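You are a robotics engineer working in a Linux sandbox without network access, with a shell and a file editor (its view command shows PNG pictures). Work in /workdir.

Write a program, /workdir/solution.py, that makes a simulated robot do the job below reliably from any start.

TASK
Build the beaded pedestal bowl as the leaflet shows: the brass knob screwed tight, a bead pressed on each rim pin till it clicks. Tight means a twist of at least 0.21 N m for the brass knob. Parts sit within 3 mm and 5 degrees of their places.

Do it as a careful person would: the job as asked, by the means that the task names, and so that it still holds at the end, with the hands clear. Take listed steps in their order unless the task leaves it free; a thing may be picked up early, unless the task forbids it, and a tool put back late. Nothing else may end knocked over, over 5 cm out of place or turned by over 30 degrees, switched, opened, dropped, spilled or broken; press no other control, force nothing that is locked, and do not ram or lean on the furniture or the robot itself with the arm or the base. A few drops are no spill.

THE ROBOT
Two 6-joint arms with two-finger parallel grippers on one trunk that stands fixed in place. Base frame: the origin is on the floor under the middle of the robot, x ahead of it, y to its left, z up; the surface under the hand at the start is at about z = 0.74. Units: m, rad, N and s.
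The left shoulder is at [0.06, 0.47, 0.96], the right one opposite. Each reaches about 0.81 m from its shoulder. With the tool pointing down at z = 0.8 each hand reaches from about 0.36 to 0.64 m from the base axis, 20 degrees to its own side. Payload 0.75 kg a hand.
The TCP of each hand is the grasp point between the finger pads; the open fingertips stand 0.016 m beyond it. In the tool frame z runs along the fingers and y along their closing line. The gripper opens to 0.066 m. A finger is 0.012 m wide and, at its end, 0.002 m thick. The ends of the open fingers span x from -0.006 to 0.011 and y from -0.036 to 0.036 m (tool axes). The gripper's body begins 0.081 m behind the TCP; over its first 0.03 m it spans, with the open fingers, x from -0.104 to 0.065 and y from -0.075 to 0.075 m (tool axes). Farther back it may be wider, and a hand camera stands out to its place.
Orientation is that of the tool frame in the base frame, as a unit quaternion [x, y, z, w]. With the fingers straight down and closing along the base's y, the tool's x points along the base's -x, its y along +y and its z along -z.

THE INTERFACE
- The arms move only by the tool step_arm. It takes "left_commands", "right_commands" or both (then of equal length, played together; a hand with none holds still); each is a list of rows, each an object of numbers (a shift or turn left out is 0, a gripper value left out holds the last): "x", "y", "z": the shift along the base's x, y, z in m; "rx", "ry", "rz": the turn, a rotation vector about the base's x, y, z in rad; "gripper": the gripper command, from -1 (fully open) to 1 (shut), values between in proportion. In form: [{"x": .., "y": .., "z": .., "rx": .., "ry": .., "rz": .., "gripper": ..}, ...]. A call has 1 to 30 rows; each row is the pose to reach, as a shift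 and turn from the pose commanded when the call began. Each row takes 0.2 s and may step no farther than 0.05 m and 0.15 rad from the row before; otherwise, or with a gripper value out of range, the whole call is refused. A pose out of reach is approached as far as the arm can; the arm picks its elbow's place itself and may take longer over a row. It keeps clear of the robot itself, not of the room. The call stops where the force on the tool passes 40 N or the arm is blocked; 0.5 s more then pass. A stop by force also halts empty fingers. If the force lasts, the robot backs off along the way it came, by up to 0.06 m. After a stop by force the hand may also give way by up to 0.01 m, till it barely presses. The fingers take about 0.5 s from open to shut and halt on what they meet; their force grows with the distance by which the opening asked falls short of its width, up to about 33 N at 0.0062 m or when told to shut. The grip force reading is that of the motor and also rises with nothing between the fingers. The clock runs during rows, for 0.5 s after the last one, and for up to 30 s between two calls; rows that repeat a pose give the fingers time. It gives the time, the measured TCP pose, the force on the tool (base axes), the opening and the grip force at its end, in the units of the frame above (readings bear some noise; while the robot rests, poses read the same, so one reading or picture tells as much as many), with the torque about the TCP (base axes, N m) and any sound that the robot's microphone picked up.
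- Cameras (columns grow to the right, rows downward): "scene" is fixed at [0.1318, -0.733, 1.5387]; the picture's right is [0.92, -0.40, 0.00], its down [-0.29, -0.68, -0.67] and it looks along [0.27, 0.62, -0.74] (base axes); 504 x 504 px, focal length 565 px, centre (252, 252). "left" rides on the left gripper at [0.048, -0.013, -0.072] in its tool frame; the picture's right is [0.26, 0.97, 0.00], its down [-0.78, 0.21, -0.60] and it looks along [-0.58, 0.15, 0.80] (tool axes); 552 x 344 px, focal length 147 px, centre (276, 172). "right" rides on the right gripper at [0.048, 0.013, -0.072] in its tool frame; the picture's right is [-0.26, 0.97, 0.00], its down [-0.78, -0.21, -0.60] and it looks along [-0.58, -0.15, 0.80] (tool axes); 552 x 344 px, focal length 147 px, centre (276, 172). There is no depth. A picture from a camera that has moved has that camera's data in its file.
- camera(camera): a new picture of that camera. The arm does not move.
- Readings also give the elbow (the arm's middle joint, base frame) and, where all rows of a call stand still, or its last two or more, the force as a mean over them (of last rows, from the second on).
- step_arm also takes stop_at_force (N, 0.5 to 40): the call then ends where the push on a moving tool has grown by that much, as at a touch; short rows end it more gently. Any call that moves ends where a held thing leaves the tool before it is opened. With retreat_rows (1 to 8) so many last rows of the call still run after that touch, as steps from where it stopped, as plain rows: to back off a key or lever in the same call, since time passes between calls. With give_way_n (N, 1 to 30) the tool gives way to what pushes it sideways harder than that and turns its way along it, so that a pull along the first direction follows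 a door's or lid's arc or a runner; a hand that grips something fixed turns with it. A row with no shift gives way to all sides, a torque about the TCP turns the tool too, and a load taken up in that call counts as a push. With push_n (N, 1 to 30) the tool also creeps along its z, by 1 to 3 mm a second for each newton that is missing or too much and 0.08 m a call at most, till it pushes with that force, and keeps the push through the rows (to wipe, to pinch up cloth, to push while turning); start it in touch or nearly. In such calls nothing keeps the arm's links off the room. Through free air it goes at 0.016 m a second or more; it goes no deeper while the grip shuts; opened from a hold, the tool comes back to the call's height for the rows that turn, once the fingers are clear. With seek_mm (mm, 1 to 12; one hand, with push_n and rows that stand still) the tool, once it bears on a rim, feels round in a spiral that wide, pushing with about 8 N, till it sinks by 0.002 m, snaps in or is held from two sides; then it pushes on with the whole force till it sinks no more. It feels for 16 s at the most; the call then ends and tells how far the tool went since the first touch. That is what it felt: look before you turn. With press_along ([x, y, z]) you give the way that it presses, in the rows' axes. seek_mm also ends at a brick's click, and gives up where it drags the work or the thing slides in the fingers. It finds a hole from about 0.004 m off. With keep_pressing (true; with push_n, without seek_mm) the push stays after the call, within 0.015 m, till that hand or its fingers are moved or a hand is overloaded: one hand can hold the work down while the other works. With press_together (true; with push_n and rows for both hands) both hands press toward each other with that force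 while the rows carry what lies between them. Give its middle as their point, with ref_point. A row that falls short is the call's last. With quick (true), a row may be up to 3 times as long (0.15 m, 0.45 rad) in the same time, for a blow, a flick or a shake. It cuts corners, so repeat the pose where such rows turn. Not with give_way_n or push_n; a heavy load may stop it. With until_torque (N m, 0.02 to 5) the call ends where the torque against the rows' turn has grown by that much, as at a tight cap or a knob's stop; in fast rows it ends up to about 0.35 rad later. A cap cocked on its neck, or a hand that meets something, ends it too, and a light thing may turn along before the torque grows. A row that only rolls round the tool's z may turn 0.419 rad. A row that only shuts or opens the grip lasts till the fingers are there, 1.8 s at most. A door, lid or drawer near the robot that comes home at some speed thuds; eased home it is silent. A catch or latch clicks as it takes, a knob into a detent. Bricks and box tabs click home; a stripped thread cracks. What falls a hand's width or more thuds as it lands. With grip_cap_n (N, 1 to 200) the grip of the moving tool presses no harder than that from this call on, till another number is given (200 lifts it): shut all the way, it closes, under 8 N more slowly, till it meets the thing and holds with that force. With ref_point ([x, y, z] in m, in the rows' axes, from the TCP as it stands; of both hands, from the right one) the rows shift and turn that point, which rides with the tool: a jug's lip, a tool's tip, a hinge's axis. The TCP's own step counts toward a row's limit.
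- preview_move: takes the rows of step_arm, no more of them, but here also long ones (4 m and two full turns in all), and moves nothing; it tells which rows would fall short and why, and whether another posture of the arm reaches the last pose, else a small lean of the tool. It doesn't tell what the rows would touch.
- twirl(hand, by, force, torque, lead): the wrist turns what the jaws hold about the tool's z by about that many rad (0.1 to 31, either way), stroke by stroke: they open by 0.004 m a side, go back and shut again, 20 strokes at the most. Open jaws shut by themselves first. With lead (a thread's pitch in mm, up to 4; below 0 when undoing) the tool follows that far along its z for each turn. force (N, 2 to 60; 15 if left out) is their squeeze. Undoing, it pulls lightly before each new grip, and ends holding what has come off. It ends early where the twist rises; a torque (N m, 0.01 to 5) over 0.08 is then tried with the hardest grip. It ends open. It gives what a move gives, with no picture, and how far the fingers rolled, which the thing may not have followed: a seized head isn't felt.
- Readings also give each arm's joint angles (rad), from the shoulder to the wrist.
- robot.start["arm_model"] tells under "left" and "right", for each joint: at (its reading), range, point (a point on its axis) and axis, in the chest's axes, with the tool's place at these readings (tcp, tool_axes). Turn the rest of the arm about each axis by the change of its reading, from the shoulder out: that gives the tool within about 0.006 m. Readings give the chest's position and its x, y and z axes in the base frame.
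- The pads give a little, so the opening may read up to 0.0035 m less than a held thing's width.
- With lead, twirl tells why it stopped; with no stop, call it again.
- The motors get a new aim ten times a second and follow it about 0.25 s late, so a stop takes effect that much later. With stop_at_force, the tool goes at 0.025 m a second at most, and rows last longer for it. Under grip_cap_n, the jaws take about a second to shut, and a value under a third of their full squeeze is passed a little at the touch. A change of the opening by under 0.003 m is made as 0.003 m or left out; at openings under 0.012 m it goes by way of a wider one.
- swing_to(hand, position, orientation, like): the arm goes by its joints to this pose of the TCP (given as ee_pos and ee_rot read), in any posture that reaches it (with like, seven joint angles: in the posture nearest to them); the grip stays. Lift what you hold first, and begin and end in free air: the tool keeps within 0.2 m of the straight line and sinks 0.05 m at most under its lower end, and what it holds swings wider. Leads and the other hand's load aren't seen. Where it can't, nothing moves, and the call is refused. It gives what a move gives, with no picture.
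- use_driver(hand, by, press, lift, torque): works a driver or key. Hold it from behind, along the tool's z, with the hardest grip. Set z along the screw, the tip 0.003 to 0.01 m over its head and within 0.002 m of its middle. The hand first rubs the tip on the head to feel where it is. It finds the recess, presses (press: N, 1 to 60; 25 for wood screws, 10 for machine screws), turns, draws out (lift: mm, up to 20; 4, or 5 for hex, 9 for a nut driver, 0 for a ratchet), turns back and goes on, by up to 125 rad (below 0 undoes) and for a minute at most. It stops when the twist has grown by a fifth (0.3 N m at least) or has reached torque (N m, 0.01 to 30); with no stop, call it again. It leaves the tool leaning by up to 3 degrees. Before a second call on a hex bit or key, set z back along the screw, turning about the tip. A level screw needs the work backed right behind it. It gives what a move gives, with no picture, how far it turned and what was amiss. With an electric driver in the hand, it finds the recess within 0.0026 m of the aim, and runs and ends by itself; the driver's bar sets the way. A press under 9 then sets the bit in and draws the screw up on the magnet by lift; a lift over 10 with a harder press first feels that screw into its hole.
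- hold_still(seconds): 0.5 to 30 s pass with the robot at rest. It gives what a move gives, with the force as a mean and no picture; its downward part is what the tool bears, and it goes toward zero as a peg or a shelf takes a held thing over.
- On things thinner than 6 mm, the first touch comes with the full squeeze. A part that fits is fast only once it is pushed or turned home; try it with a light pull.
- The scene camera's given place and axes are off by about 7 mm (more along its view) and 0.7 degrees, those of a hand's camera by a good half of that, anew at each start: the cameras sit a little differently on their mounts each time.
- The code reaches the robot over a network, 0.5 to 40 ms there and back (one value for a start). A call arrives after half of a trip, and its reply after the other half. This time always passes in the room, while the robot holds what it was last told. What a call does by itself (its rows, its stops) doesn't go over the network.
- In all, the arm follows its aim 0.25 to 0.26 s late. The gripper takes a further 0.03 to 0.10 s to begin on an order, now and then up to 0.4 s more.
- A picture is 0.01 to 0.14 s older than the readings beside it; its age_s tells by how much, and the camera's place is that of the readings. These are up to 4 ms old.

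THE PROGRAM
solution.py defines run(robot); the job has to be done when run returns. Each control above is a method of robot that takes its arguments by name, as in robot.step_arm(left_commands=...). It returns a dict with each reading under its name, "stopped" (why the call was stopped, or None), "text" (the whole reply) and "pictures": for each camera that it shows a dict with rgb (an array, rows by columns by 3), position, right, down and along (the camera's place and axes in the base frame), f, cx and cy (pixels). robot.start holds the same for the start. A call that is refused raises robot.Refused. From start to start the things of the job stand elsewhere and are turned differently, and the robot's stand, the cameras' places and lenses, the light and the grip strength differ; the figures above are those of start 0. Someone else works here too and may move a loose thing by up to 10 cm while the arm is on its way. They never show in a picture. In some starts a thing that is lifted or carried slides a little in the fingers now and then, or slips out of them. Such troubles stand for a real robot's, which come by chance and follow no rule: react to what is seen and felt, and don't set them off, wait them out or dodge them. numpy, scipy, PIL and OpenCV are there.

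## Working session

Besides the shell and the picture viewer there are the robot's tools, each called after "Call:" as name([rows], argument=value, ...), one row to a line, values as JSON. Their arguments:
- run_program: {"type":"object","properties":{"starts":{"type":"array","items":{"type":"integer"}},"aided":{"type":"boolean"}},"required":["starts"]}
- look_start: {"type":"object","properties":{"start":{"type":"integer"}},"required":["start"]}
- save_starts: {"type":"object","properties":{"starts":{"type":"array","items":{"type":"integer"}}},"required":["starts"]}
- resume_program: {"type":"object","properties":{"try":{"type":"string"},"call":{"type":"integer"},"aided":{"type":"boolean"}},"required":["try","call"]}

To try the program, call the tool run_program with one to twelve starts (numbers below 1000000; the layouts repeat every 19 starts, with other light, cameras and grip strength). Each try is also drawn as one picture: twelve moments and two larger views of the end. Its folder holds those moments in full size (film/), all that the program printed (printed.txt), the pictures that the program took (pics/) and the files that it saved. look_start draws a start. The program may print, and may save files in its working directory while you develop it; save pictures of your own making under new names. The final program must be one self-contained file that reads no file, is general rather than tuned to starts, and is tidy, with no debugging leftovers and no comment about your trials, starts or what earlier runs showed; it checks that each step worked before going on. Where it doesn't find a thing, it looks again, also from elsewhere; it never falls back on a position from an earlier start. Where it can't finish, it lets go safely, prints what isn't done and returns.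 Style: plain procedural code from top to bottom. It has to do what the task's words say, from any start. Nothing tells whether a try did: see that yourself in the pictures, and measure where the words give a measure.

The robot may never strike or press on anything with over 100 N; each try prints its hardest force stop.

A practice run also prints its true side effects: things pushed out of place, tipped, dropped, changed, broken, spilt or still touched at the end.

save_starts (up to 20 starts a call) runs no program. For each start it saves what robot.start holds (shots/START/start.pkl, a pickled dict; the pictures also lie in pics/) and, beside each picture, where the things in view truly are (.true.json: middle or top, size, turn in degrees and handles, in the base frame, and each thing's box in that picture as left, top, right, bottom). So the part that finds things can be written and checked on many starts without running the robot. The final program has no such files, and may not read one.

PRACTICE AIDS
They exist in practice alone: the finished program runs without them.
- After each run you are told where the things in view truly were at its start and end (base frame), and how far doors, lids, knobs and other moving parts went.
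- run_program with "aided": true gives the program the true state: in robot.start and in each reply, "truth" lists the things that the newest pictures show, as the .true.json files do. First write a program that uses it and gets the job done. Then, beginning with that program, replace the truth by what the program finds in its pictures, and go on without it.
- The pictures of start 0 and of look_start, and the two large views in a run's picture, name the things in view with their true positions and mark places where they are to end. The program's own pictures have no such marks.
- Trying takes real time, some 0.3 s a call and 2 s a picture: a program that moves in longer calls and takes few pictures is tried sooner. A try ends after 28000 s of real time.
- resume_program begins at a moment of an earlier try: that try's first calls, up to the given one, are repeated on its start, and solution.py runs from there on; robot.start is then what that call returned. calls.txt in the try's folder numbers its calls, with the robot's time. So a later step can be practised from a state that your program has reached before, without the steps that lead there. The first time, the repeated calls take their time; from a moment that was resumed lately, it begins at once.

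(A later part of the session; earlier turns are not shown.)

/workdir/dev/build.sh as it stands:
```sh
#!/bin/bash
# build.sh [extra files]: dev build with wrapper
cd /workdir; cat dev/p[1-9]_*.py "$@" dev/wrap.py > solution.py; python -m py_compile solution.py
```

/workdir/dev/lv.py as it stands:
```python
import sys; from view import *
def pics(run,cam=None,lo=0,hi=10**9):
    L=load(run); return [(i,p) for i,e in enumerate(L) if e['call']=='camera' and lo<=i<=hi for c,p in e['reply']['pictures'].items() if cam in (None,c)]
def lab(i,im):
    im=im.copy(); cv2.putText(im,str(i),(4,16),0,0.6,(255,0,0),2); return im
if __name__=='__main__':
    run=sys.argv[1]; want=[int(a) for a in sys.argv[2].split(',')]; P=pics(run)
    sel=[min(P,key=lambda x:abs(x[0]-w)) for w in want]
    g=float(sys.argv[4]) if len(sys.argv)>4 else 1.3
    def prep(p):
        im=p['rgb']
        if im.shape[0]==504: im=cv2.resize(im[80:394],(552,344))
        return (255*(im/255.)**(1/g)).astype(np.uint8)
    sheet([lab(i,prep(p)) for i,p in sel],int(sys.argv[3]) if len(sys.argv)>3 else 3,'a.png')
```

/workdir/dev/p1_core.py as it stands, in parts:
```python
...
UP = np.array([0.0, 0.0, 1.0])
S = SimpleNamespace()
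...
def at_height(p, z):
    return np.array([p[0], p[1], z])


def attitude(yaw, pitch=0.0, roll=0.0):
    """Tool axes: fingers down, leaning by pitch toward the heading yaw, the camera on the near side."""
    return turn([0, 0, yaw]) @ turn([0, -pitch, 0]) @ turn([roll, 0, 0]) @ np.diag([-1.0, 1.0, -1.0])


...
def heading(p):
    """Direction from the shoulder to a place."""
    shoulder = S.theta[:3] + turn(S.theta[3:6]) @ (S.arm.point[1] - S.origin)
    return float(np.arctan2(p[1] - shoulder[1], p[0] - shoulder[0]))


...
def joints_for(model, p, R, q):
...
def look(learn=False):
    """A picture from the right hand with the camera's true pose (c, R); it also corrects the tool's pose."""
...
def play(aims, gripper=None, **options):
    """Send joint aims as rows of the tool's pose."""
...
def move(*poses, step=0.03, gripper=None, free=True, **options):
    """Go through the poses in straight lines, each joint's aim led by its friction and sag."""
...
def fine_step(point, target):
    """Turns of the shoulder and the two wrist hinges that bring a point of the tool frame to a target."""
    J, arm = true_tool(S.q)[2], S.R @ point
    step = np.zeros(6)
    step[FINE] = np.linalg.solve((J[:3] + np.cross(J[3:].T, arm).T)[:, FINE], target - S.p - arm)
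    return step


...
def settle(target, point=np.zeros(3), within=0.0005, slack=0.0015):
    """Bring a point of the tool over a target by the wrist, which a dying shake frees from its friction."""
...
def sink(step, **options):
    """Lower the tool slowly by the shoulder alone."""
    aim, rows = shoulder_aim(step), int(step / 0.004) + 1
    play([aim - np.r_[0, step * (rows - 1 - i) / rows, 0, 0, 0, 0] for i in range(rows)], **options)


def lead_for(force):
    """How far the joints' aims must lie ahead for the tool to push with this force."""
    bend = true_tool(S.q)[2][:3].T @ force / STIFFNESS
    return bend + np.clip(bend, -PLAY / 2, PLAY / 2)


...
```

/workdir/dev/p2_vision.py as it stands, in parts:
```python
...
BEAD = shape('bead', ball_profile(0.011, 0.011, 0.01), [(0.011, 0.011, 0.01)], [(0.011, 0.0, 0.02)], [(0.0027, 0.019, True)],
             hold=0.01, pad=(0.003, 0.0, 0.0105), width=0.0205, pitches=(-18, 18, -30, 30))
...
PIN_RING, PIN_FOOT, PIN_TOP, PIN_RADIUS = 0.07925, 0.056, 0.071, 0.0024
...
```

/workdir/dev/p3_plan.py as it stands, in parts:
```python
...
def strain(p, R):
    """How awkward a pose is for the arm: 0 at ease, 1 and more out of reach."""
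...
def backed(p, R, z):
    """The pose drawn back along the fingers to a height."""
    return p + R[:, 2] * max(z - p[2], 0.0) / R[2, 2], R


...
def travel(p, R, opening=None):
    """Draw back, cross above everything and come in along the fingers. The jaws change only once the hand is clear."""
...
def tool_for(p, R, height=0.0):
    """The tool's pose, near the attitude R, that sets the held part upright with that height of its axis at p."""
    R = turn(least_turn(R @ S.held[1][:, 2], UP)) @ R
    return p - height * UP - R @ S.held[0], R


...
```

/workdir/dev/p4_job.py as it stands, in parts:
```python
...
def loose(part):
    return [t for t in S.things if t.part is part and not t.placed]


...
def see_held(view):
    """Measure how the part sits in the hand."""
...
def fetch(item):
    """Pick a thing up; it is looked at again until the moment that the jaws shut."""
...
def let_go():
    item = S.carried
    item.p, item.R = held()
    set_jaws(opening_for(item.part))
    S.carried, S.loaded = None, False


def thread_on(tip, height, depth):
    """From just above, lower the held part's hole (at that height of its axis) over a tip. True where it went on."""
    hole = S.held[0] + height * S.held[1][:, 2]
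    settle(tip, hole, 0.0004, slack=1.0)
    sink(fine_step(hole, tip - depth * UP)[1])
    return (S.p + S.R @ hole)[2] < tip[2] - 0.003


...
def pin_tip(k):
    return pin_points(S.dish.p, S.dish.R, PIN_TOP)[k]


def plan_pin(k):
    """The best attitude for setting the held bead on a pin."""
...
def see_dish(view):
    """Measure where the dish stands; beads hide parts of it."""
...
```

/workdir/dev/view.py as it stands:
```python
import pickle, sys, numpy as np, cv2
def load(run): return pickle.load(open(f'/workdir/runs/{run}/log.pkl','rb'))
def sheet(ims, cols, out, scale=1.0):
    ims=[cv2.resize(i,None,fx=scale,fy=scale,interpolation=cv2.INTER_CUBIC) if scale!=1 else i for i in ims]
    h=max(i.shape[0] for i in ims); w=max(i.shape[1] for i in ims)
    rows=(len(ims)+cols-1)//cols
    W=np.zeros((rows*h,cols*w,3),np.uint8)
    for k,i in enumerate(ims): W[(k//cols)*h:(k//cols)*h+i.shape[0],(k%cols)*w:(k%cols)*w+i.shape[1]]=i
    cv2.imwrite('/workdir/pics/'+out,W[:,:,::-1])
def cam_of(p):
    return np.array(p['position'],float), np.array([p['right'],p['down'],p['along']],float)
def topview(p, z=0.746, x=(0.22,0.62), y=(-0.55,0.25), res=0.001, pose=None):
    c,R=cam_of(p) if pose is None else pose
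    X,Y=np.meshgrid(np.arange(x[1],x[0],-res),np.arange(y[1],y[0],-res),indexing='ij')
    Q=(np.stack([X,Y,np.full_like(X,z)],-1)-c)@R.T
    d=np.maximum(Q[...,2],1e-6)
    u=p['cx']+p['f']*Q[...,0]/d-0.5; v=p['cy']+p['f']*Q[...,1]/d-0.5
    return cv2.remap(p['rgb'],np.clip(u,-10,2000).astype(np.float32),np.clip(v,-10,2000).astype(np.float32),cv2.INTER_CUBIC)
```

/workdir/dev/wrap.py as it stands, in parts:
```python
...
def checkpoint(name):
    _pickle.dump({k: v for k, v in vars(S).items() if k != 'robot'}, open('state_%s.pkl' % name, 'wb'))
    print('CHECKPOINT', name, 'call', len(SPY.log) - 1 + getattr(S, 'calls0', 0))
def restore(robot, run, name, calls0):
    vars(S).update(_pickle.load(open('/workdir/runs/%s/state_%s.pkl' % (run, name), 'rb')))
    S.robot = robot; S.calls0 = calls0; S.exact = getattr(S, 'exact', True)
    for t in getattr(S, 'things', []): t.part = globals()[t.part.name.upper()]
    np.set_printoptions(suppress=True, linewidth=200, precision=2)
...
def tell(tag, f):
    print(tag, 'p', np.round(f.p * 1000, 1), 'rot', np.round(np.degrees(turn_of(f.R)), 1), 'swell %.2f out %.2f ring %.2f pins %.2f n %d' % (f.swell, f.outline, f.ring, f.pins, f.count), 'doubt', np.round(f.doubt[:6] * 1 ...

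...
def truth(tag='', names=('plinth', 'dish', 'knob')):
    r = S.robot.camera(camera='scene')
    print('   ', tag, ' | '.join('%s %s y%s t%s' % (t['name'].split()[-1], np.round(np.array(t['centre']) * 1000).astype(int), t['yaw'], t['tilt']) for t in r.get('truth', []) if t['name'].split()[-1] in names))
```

```bash
cd /workdir/dev; python - <<'EOF'
from view import *
L=load('025_start6')
base=set(L[1]['reply'].keys())
for i,e in enumerate(L):
    r=e.get('reply',{})
    ex=[l for l in r.get('text','').split('\n') if not l.startswith(('left','right','chest','time','truth','age','picture')) ]
    if ex and e['call']!='camera': print(i,e['call'],ex[:3], set(r.keys())-base)
for i in list(range(10,19))+list(range(49,56)):
    r=L[i]['reply']; print(i,r['right_gripper_width'],r['right_gripper_force'],r['right_force'],r['right_ee_pos'])
EOF
python lv.py 025_start6 5,19,22,43,56,59 3 1.5
```

```text
0 start ['taken'] {'arm_model', 'taken'}
10 0.0203 32.1 [5.3, 2.5, 0.9] [0.4511, -0.2328, 0.9198]
11 0.0203 32.2 [4.5, 2.1, 1.0] [0.4513, -0.2328, 0.9194]
12 0.0203 31.8 [-3.4, -3.2, 10.0] [0.4514, -0.2326, 0.9186]
13 0.0203 31.6 [-1.4, -1.0, 7.1] [0.4514, -0.2327, 0.9186]
14 0.0203 31.8 [-0.2, -0.1, 11.6] [0.4514, -0.2327, 0.9185]
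15 0.0202 31.4 [3.3, 0.6, 14.5] [0.4514, -0.2328, 0.9164]
16 0.0203 32.5 [4.6, 0.2, 19.7] [0.4512, -0.2331, 0.9133]
17 0.0203 32.0 [0.9, -1.2, 26.8] [0.4513, -0.2336, 0.9121]
18 0.0203 32.4 [-0.4, -1.6, 31.6] [0.4515, -0.2345, 0.9117]
49 0.0202 32.1 [7.0, 3.7, 0.6] [0.5324, -0.1523, 0.9191]
50 0.0202 31.4 [2.7, 1.5, 2.3] [0.532, -0.1527, 0.9188]
51 0.0202 32.0 [6.2, 3.1, 10.9] [0.5322, -0.1528, 0.918]
52 0.0202 32.2 [7.6, 3.6, 14.1] [0.5324, -0.1529, 0.9171]
53 0.0173 31.7 [6.4, 2.7, 9.7] [0.5325, -0.1579, 0.9042]
54 0.0171 32.3 [8.8, 2.2, 25.9] [0.5334, -0.1581, 0.9001]
55 0.0173 32.1 [8.2, 1.8, 32.1] [0.5337, -0.158, 0.8989]
```

View /workdir/pics/a.png

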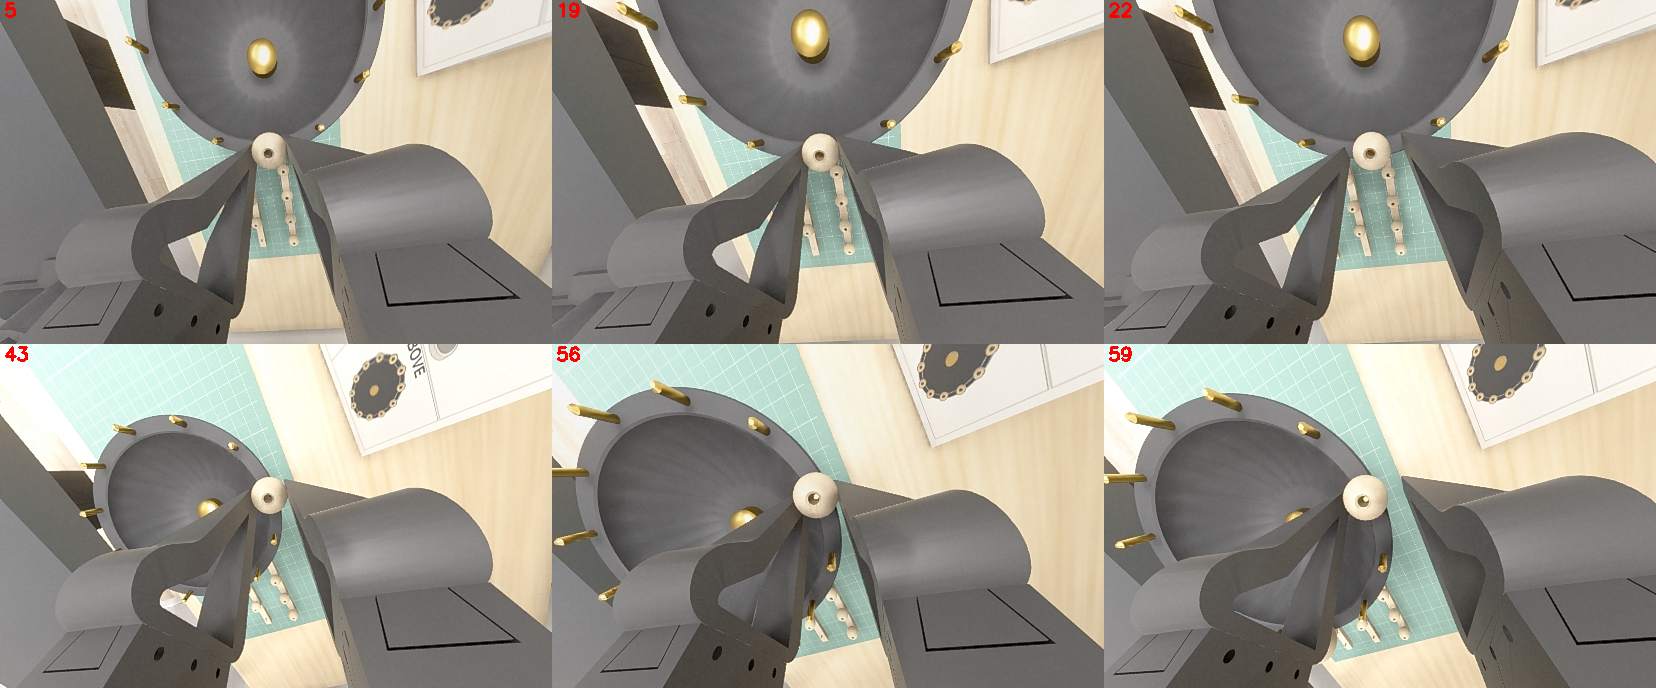

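```bash
cd /workdir
cat > dev/e15.py <<'EOF'
def run(robot):
    restore(robot, '024_start6', 'bead', 249)
    for k in (9, 0):
        if not S.carried: fetch(loose(BEAD)[0])
        R = plan_pin(k)
        travel(*tool_for(pin_tip(k) + 0.018 * UP, R))
        v = look(); see_held(v); f = see_dish(v); S.dish.p, S.dish.R = f.p, f.R
        move(tool_for(pin_tip(k) + 0.005 * UP, R), step=0.005)
        v = look(); see_held(v); f = see_dish(v); S.dish.p, S.dish.R = f.p, f.R
        tip = pin_tip(k)
        thread_on(tip, 0.0, 0.011)
        item = S.carried; let_go(); item.placed = True
        move(backed(S.p, S.R, 0.2), step=0.01)
        truth('', ('plinth', 'dish'))
        checkpoint('on%d' % k)
        R = attitude(heading(tip) - 1.57, 0.0, 0.0 if k == 9 else 0.25)
        print(R[:, 2], strain(tip + 0.03 * UP, R))
        end = np.array([0.003, 0, 0.016])
        top = tip + 0.007 * UP
        move((top + 0.012 * UP - R @ end, R), gripper=1.0)
        v = look(); f = see_dish(v); tell('dish', f)
        settle(top, end, slack=1.0)
        sink(fine_step(end, top - 0.002 * UP)[1]); print('sunk', (S.p + S.R @ end - top) * 1000, S.reply['right_force'])
        inward = (S.dish.p - tip) * [1, 1, 0] / PIN_RING
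        for force in (5, 10, 14, 18, 22, 26, 29):
            q = joints_for(true_tool, at_height(top, (S.p + S.R @ end)[2]) - S.R @ end, S.R, S.q)
            play([q + S.sag + lead_for(force * (0.1 * inward - UP))] * 2)
            ex = [l for l in S.reply['text'].split('\n') if not l.startswith(('left', 'right', 'chest', 'time', 'truth'))]
            print('press', force, (S.p + S.R @ end - top) * 1000, S.reply['right_force'], ex)
            if ex: print(S.reply.keys()); break
        v = look(); tell('dish', see_dish(v))
        move((S.p + 0.02 * UP, S.R), free=False)
        truth('', ('plinth', 'dish'))
    travel(at_height(S.p, 0.23), S.R)
EOF
dev/build.sh dev/e15.py
```

```text
(no output)
```

Call:
resume_program(try="024_start6", call=249, aided=true)

```text
start 6: the program ran to its end; ended at 457 s after 66 calls; force stops 0; side effects: none; picture: runs/026_start6/film.png
truly, at the start (base frame, m): marble plinth middle [0.453, -0.147, 0.801], turned -90.0 degrees; flared foot middle [0.318, -0.022, 0.772], turned -90.0 degrees; wooden collar middle [0.303, -0.117, 0.759], turned -90.0 degrees; fluted dish middle [0.453, 0.108, 0.781], turned -90.0 degrees; brass knob middle [0.303, -0.197, 0.756], turned -90.0 degrees; rim bead middle [0.313, -0.287, 0.766], turned -90.0 degrees; rim bead middle [0.313, -0.339, 0.766], turned -90.0 degrees; rim bead middle [0.313, -0.391, 0.766], turned -90.0 degrees; rim bead middle [0.313, -0.443, 0.766], turned -90.0 degrees; rim bead middle [0.383, -0.287, 0.766], turned -90.0 degrees; rim bead middle [0.383, -0.339, 0.766], turned -90.0 degrees; rim bead middle [0.383, -0.391, 0.766], turned -90.0 degrees; rim bead middle [0.383, -0.443, 0.766], turned -90.0 degrees; rim bead middle [0.453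, -0.287, 0.766], turned -90.0 degrees; rim bead middle [0.453, -0.339, 0.766], turned -90.0 degrees; rim bead middle [0.453, -0.391, 0.766], turned -90.0 degrees
truly, at the end (base frame, m): marble plinth middle [0.453, -0.149, 0.801], turned -94.0 degrees; flared foot middle [0.453, -0.148, 0.79], turned -94.0 degrees; wooden collar middle [0.453, -0.148, 0.829], turned -95.0 degrees; fluted dish middle [0.453, -0.148, 0.877], turned -92.0 degrees; brass knob middle [0.453, -0.149, 0.856], turned -72.0 degrees; rim bead middle [0.313, -0.287, 0.766], turned -90.0 degrees; rim bead middle [0.313, -0.339, 0.766], turned -90.0 degrees; rim bead middle [0.313, -0.391, 0.766], turned -90.0 degrees; rim bead middle [0.532, -0.151, 0.909], turned -134.0 degrees; rim bead middle [0.383, -0.287, 0.766], turned -90.0 degrees; rim bead middle [0.383, -0.339, 0.766], turned -90.0 degrees; rim bead middle [0.383, -0.391, 0.766], turned -90.0 degrees; rim bead middle [0.45, -0.227, 0.909], turned -90.0 degrees; rim bead middle [0.453, -0.287, 0.766], turned -90.0 degrees; rim bead middle [0.453, -0.339, 0.766], turned -90.0 degrees; rim bead middle [0.453, -0.391, 0.766], turned -90.0 degrees
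ight_elbow', "right joints allow a turn about the tool's z of", 'chest position', 'chest axes', 'heard', 'truth', 'pictures'])
dish p [50.1  0.  95.3] rot [-0.1  0.  -2. ] swell 0.72 out 0.80 ring 0.82 pins 1.00 n 55 doubt [0.1 0.2 0.2 2.5 2.7 1.4]
     plinth [ 453 -149  801] y-94.0 t0 | dish [ 453 -148  877] y-92.0 t0
plan_grip bead lean [15. 11.] yaw -54 #22
confirm bead True p [ -89.7 -295.8   10. ] tilt [0. 0.] sw -0.04 out 0.82 ring 1.00 pins nan n 75 #24
confirm bead True p [ -89.8 -295.5   10. ] tilt [0. 0.] sw -0.16 out 0.88 ring 1.00 pins nan n 79 #26
settle miss [-0.8 -0.3 -1.5] step [-5.6  1.9  1.8] tcp [ -87.  -300.7   27.5] w 36.0 F [0.2, 0.5, 0.5]  #33
see_held True held [-0.2  0.1 18.5] p [ -87.8 -296.4   35.6] tilt [-0.5  1.2] sw 0.03 out 0.88 ring 1.00 pins nan n 37 #36
see_held True held [-0.2 -0.1 18.5] p [128.    0.  180.5] tilt [ 0.3 -0.5] sw 0.14 out 1.00 ring 1.00 pins nan n 40 #39
see_held True held [-0.2 -0.2 18.5] p [132.3  -2.4 174.5] tilt [ 0.4 -0.1] sw 0.10 out 1.00 ring 1.00 pins nan n 41 #41
settle miss [-0.4 -0.6  3. ] step [ 5.7  2.  -4.1] tcp [128.5  -8.6 187. ] w 20.2 F [-3.2, -2.9, 0.2]  #48
thread_on True hole [ -0.3  -0.5 -11.5] tcp [128.9  -8.4 172.6] w 20.2 F [-6.1, -3.1, 0.4]  #49
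let_go tcp [128.9  -8.5 172.5] w 36.2 F [1.0, 0.8, 1.1]  #50
     plinth [ 453 -149  801] y-94.0 t0 | dish [ 453 -148  877] y-92.0 t0
CHECKPOINT on0 call 301
[ 0.2   0.14 -0.97] 0.0
dish p [50.8  0.8 95.3] rot [-0.1 -0.1 -2.1] swell 0.33 out 1.00 ring 0.62 pins 1.00 n 38 doubt [0.2 0.2 0.2 2.7 2.8 2.3]
settle miss [ 0.4  0.7 12.8] step [22.3 -1.4  0.6] tcp [128.3  -6.5 201.6] w 0.0 F [2.2, 1.4, -1.5]  #58
sunk [ 0.04 -0.41 -0.29] [-3.9, -2.2, 0.3]
press 5 [-0.83 -0.51 -0.58] [-4.7, -3.5, 2.0] []
press 10 [-1.13 -0.8  -0.99] [-2.3, -3.9, 8.3] []
press 14 [-1.25 -0.66 -2.05] [-2.1, -2.7, 14.0] ['heard: snap']
dict_keys(['stopped', 'text', 'time', 'left_ee_pos', 'left_ee_rot', 'left_force', 'left_wrist_torque', 'left_gripper_width', 'left_gripper_force', 'left_joint angles', 'left_elbow', 'right_ee_pos', 'right_ee_rot', 'right_force', 'right_wrist_torque', 'right_gripper_width', 'right_gripper_force', 'right_joint angles', 'right_elbow', "right joints allow a turn about the tool's z of", 'chest position', 'chest axes', 'heard', 'truth', 'pictures'])
dish p [51.1  0.6 95.7] rot [-0.1 -0.  -2.1] swell 0.19 out 0.90 ring 0.61 pins 1.00 n 34 doubt [0.2 0.2 0.2 2.7 2.8 1.9]
     plinth [ 453 -149  801] y-94.0 t0 | dish [ 453 -148  877] y-92.0 t0
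```

```bash
cd /workdir; d=$(ls -d runs/* | tail -1); echo $d; cat $d/printed.txt | cut -c1-170 | head -24
```

```text
runs/026_start6
see_held True held [-0.2 -0.2 20.7] p [ 51.5 -79.1 180.9] tilt [0.4 0. ] sw 0.05 out 1.00 ring 1.00 pins nan n 41 #3
see_held True held [-0.2 -0.3 20.8] p [ 51.9 -77.9 174.5] tilt [ 0.2 -0.4] sw 0.03 out 1.00 ring 1.00 pins nan n 41 #5
settle miss [0.5 0.2 7. ] step [15.5  0.2 -0.3] tcp [ 49.6 -85.1 193.5] w 20.2 F [3.0, 2.2, -1.5]  #7
thread_on True hole [ -1.1  -0.4 -11.6] tcp [ 48.6 -85.3 174.9] w 20.2 F [-0.9, -0.3, 0.6]  #8
let_go tcp [ 48.6 -85.3 174.7] w 36.2 F [0.3, 0.4, 2.0]  #9
     plinth [ 453 -149  801] y-94.0 t0 | dish [ 453 -148  877] y-92.0 t0
CHECKPOINT on9 call 260
[ 0.  0. -1.] 0.0
dish p [50.1  0.  95.4] rot [-0.1  0.  -2. ] swell 0.73 out 0.94 ring 0.74 pins 1.00 n 59 doubt [0.1 0.2 0.3 2.6 2.8 1.8]
settle miss [ 0.5  0.2 12.2] step [26.6  0.3 -1.1] tcp [ 50.7 -81.1 202. ] w 0.0 F [-4.8, -3.5, -1.2]  #15
sunk [ 0.2  -0.03 -0.51] [-2.8, -1.5, 2.0]
press 5 [ 0.23  0.02 -0.64] [-0.8, -0.5, 5.9] []
press 10 [ 0.24 -0.01 -0.94] [1.9, 1.6, 13.5] []
press 14 [ 0.43 -0.23 -1.67] [-4.1, -2.6, 14.7] ['heard: snap']
dict_keys(['stopped', 'text', 'time', 'left_ee_pos', 'left_ee_rot', 'left_force', 'left_wrist_torque', 'left_gripper_width', 'left_gripper_force', 'left_joint angles', 'l
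dish p [50.1  0.  95.3] rot [-0.1  0.  -2. ] swell 0.72 out 0.80 ring 0.82 pins 1.00 n 55 doubt [0.1 0.2 0.2 2.5 2.7 1.4]
     plinth [ 453 -149  801] y-94.0 t0 | dish [ 453 -148  877] y-92.0 t0
plan_grip bead lean [15. 11.] yaw -54 #22
confirm bead True p [ -89.7 -295.8   10. ] tilt [0. 0.] sw -0.04 out 0.82 ring 1.00 pins nan n 75 #24
confirm bead True p [ -89.8 -295.5   10. ] tilt [0. 0.] sw -0.16 out 0.88 ring 1.00 pins nan n 79 #26
settle miss [-0.8 -0.3 -1.5] step [-5.6  1.9  1.8] tcp [ -87.  -300.7   27.5] w 36.0 F [0.2, 0.5, 0.5]  #33
see_held True held [-0.2  0.1 18.5] p [ -87.8 -296.4   35.6] tilt [-0.5  1.2] sw 0.03 out 0.88 ring 1.00 pins nan n 37 #36
see_held True held [-0.2 -0.1 18.5] p [128.    0.  180.5] tilt [ 0.3 -0.5] sw 0.14 out 1.00 ring 1.00 pins nan n 40 #39
see_held True held [-0.2 -0.2 18.5] p [132.3  -2.4 174.5] tilt [ 0.4 -0.1] sw 0.10 out 1.00 ring 1.00 pins nan n 41 #41
```

```bash
cd /workdir && ls dev && wc -l dev/p*.py dev/wrap.py dev/e15.py
```

```text
003_start2.pkl
003_start2c.pkl
003_start6.pkl
003_start6c.pkl
a10.py
a11.py
a2.py
a3.py
a4.py
a5.py
a6.py
a7.py
a8.py
a9.py
base.py
build.sh
common.py
e10.py
e11.py
e12.py
e13.py
e14.py
e15.py
e2.py
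e3.py
e4.py
e5.py
e6.py
e7.py
e8.py
e9.py
g.py
grid0.py
grid1.py
k.py
lag.py
lv.py
p1_core.py
p2_vision.py
p3_plan.py
p4_job.py
rp.py
t1.py
view.py
wrap.py
  456 dev/p1_core.py
  229 dev/p2_vision.py
  113 dev/p3_plan.py
  219 dev/p4_job.py
   76 dev/wrap.py
   34 dev/e15.py
 1127 total
```

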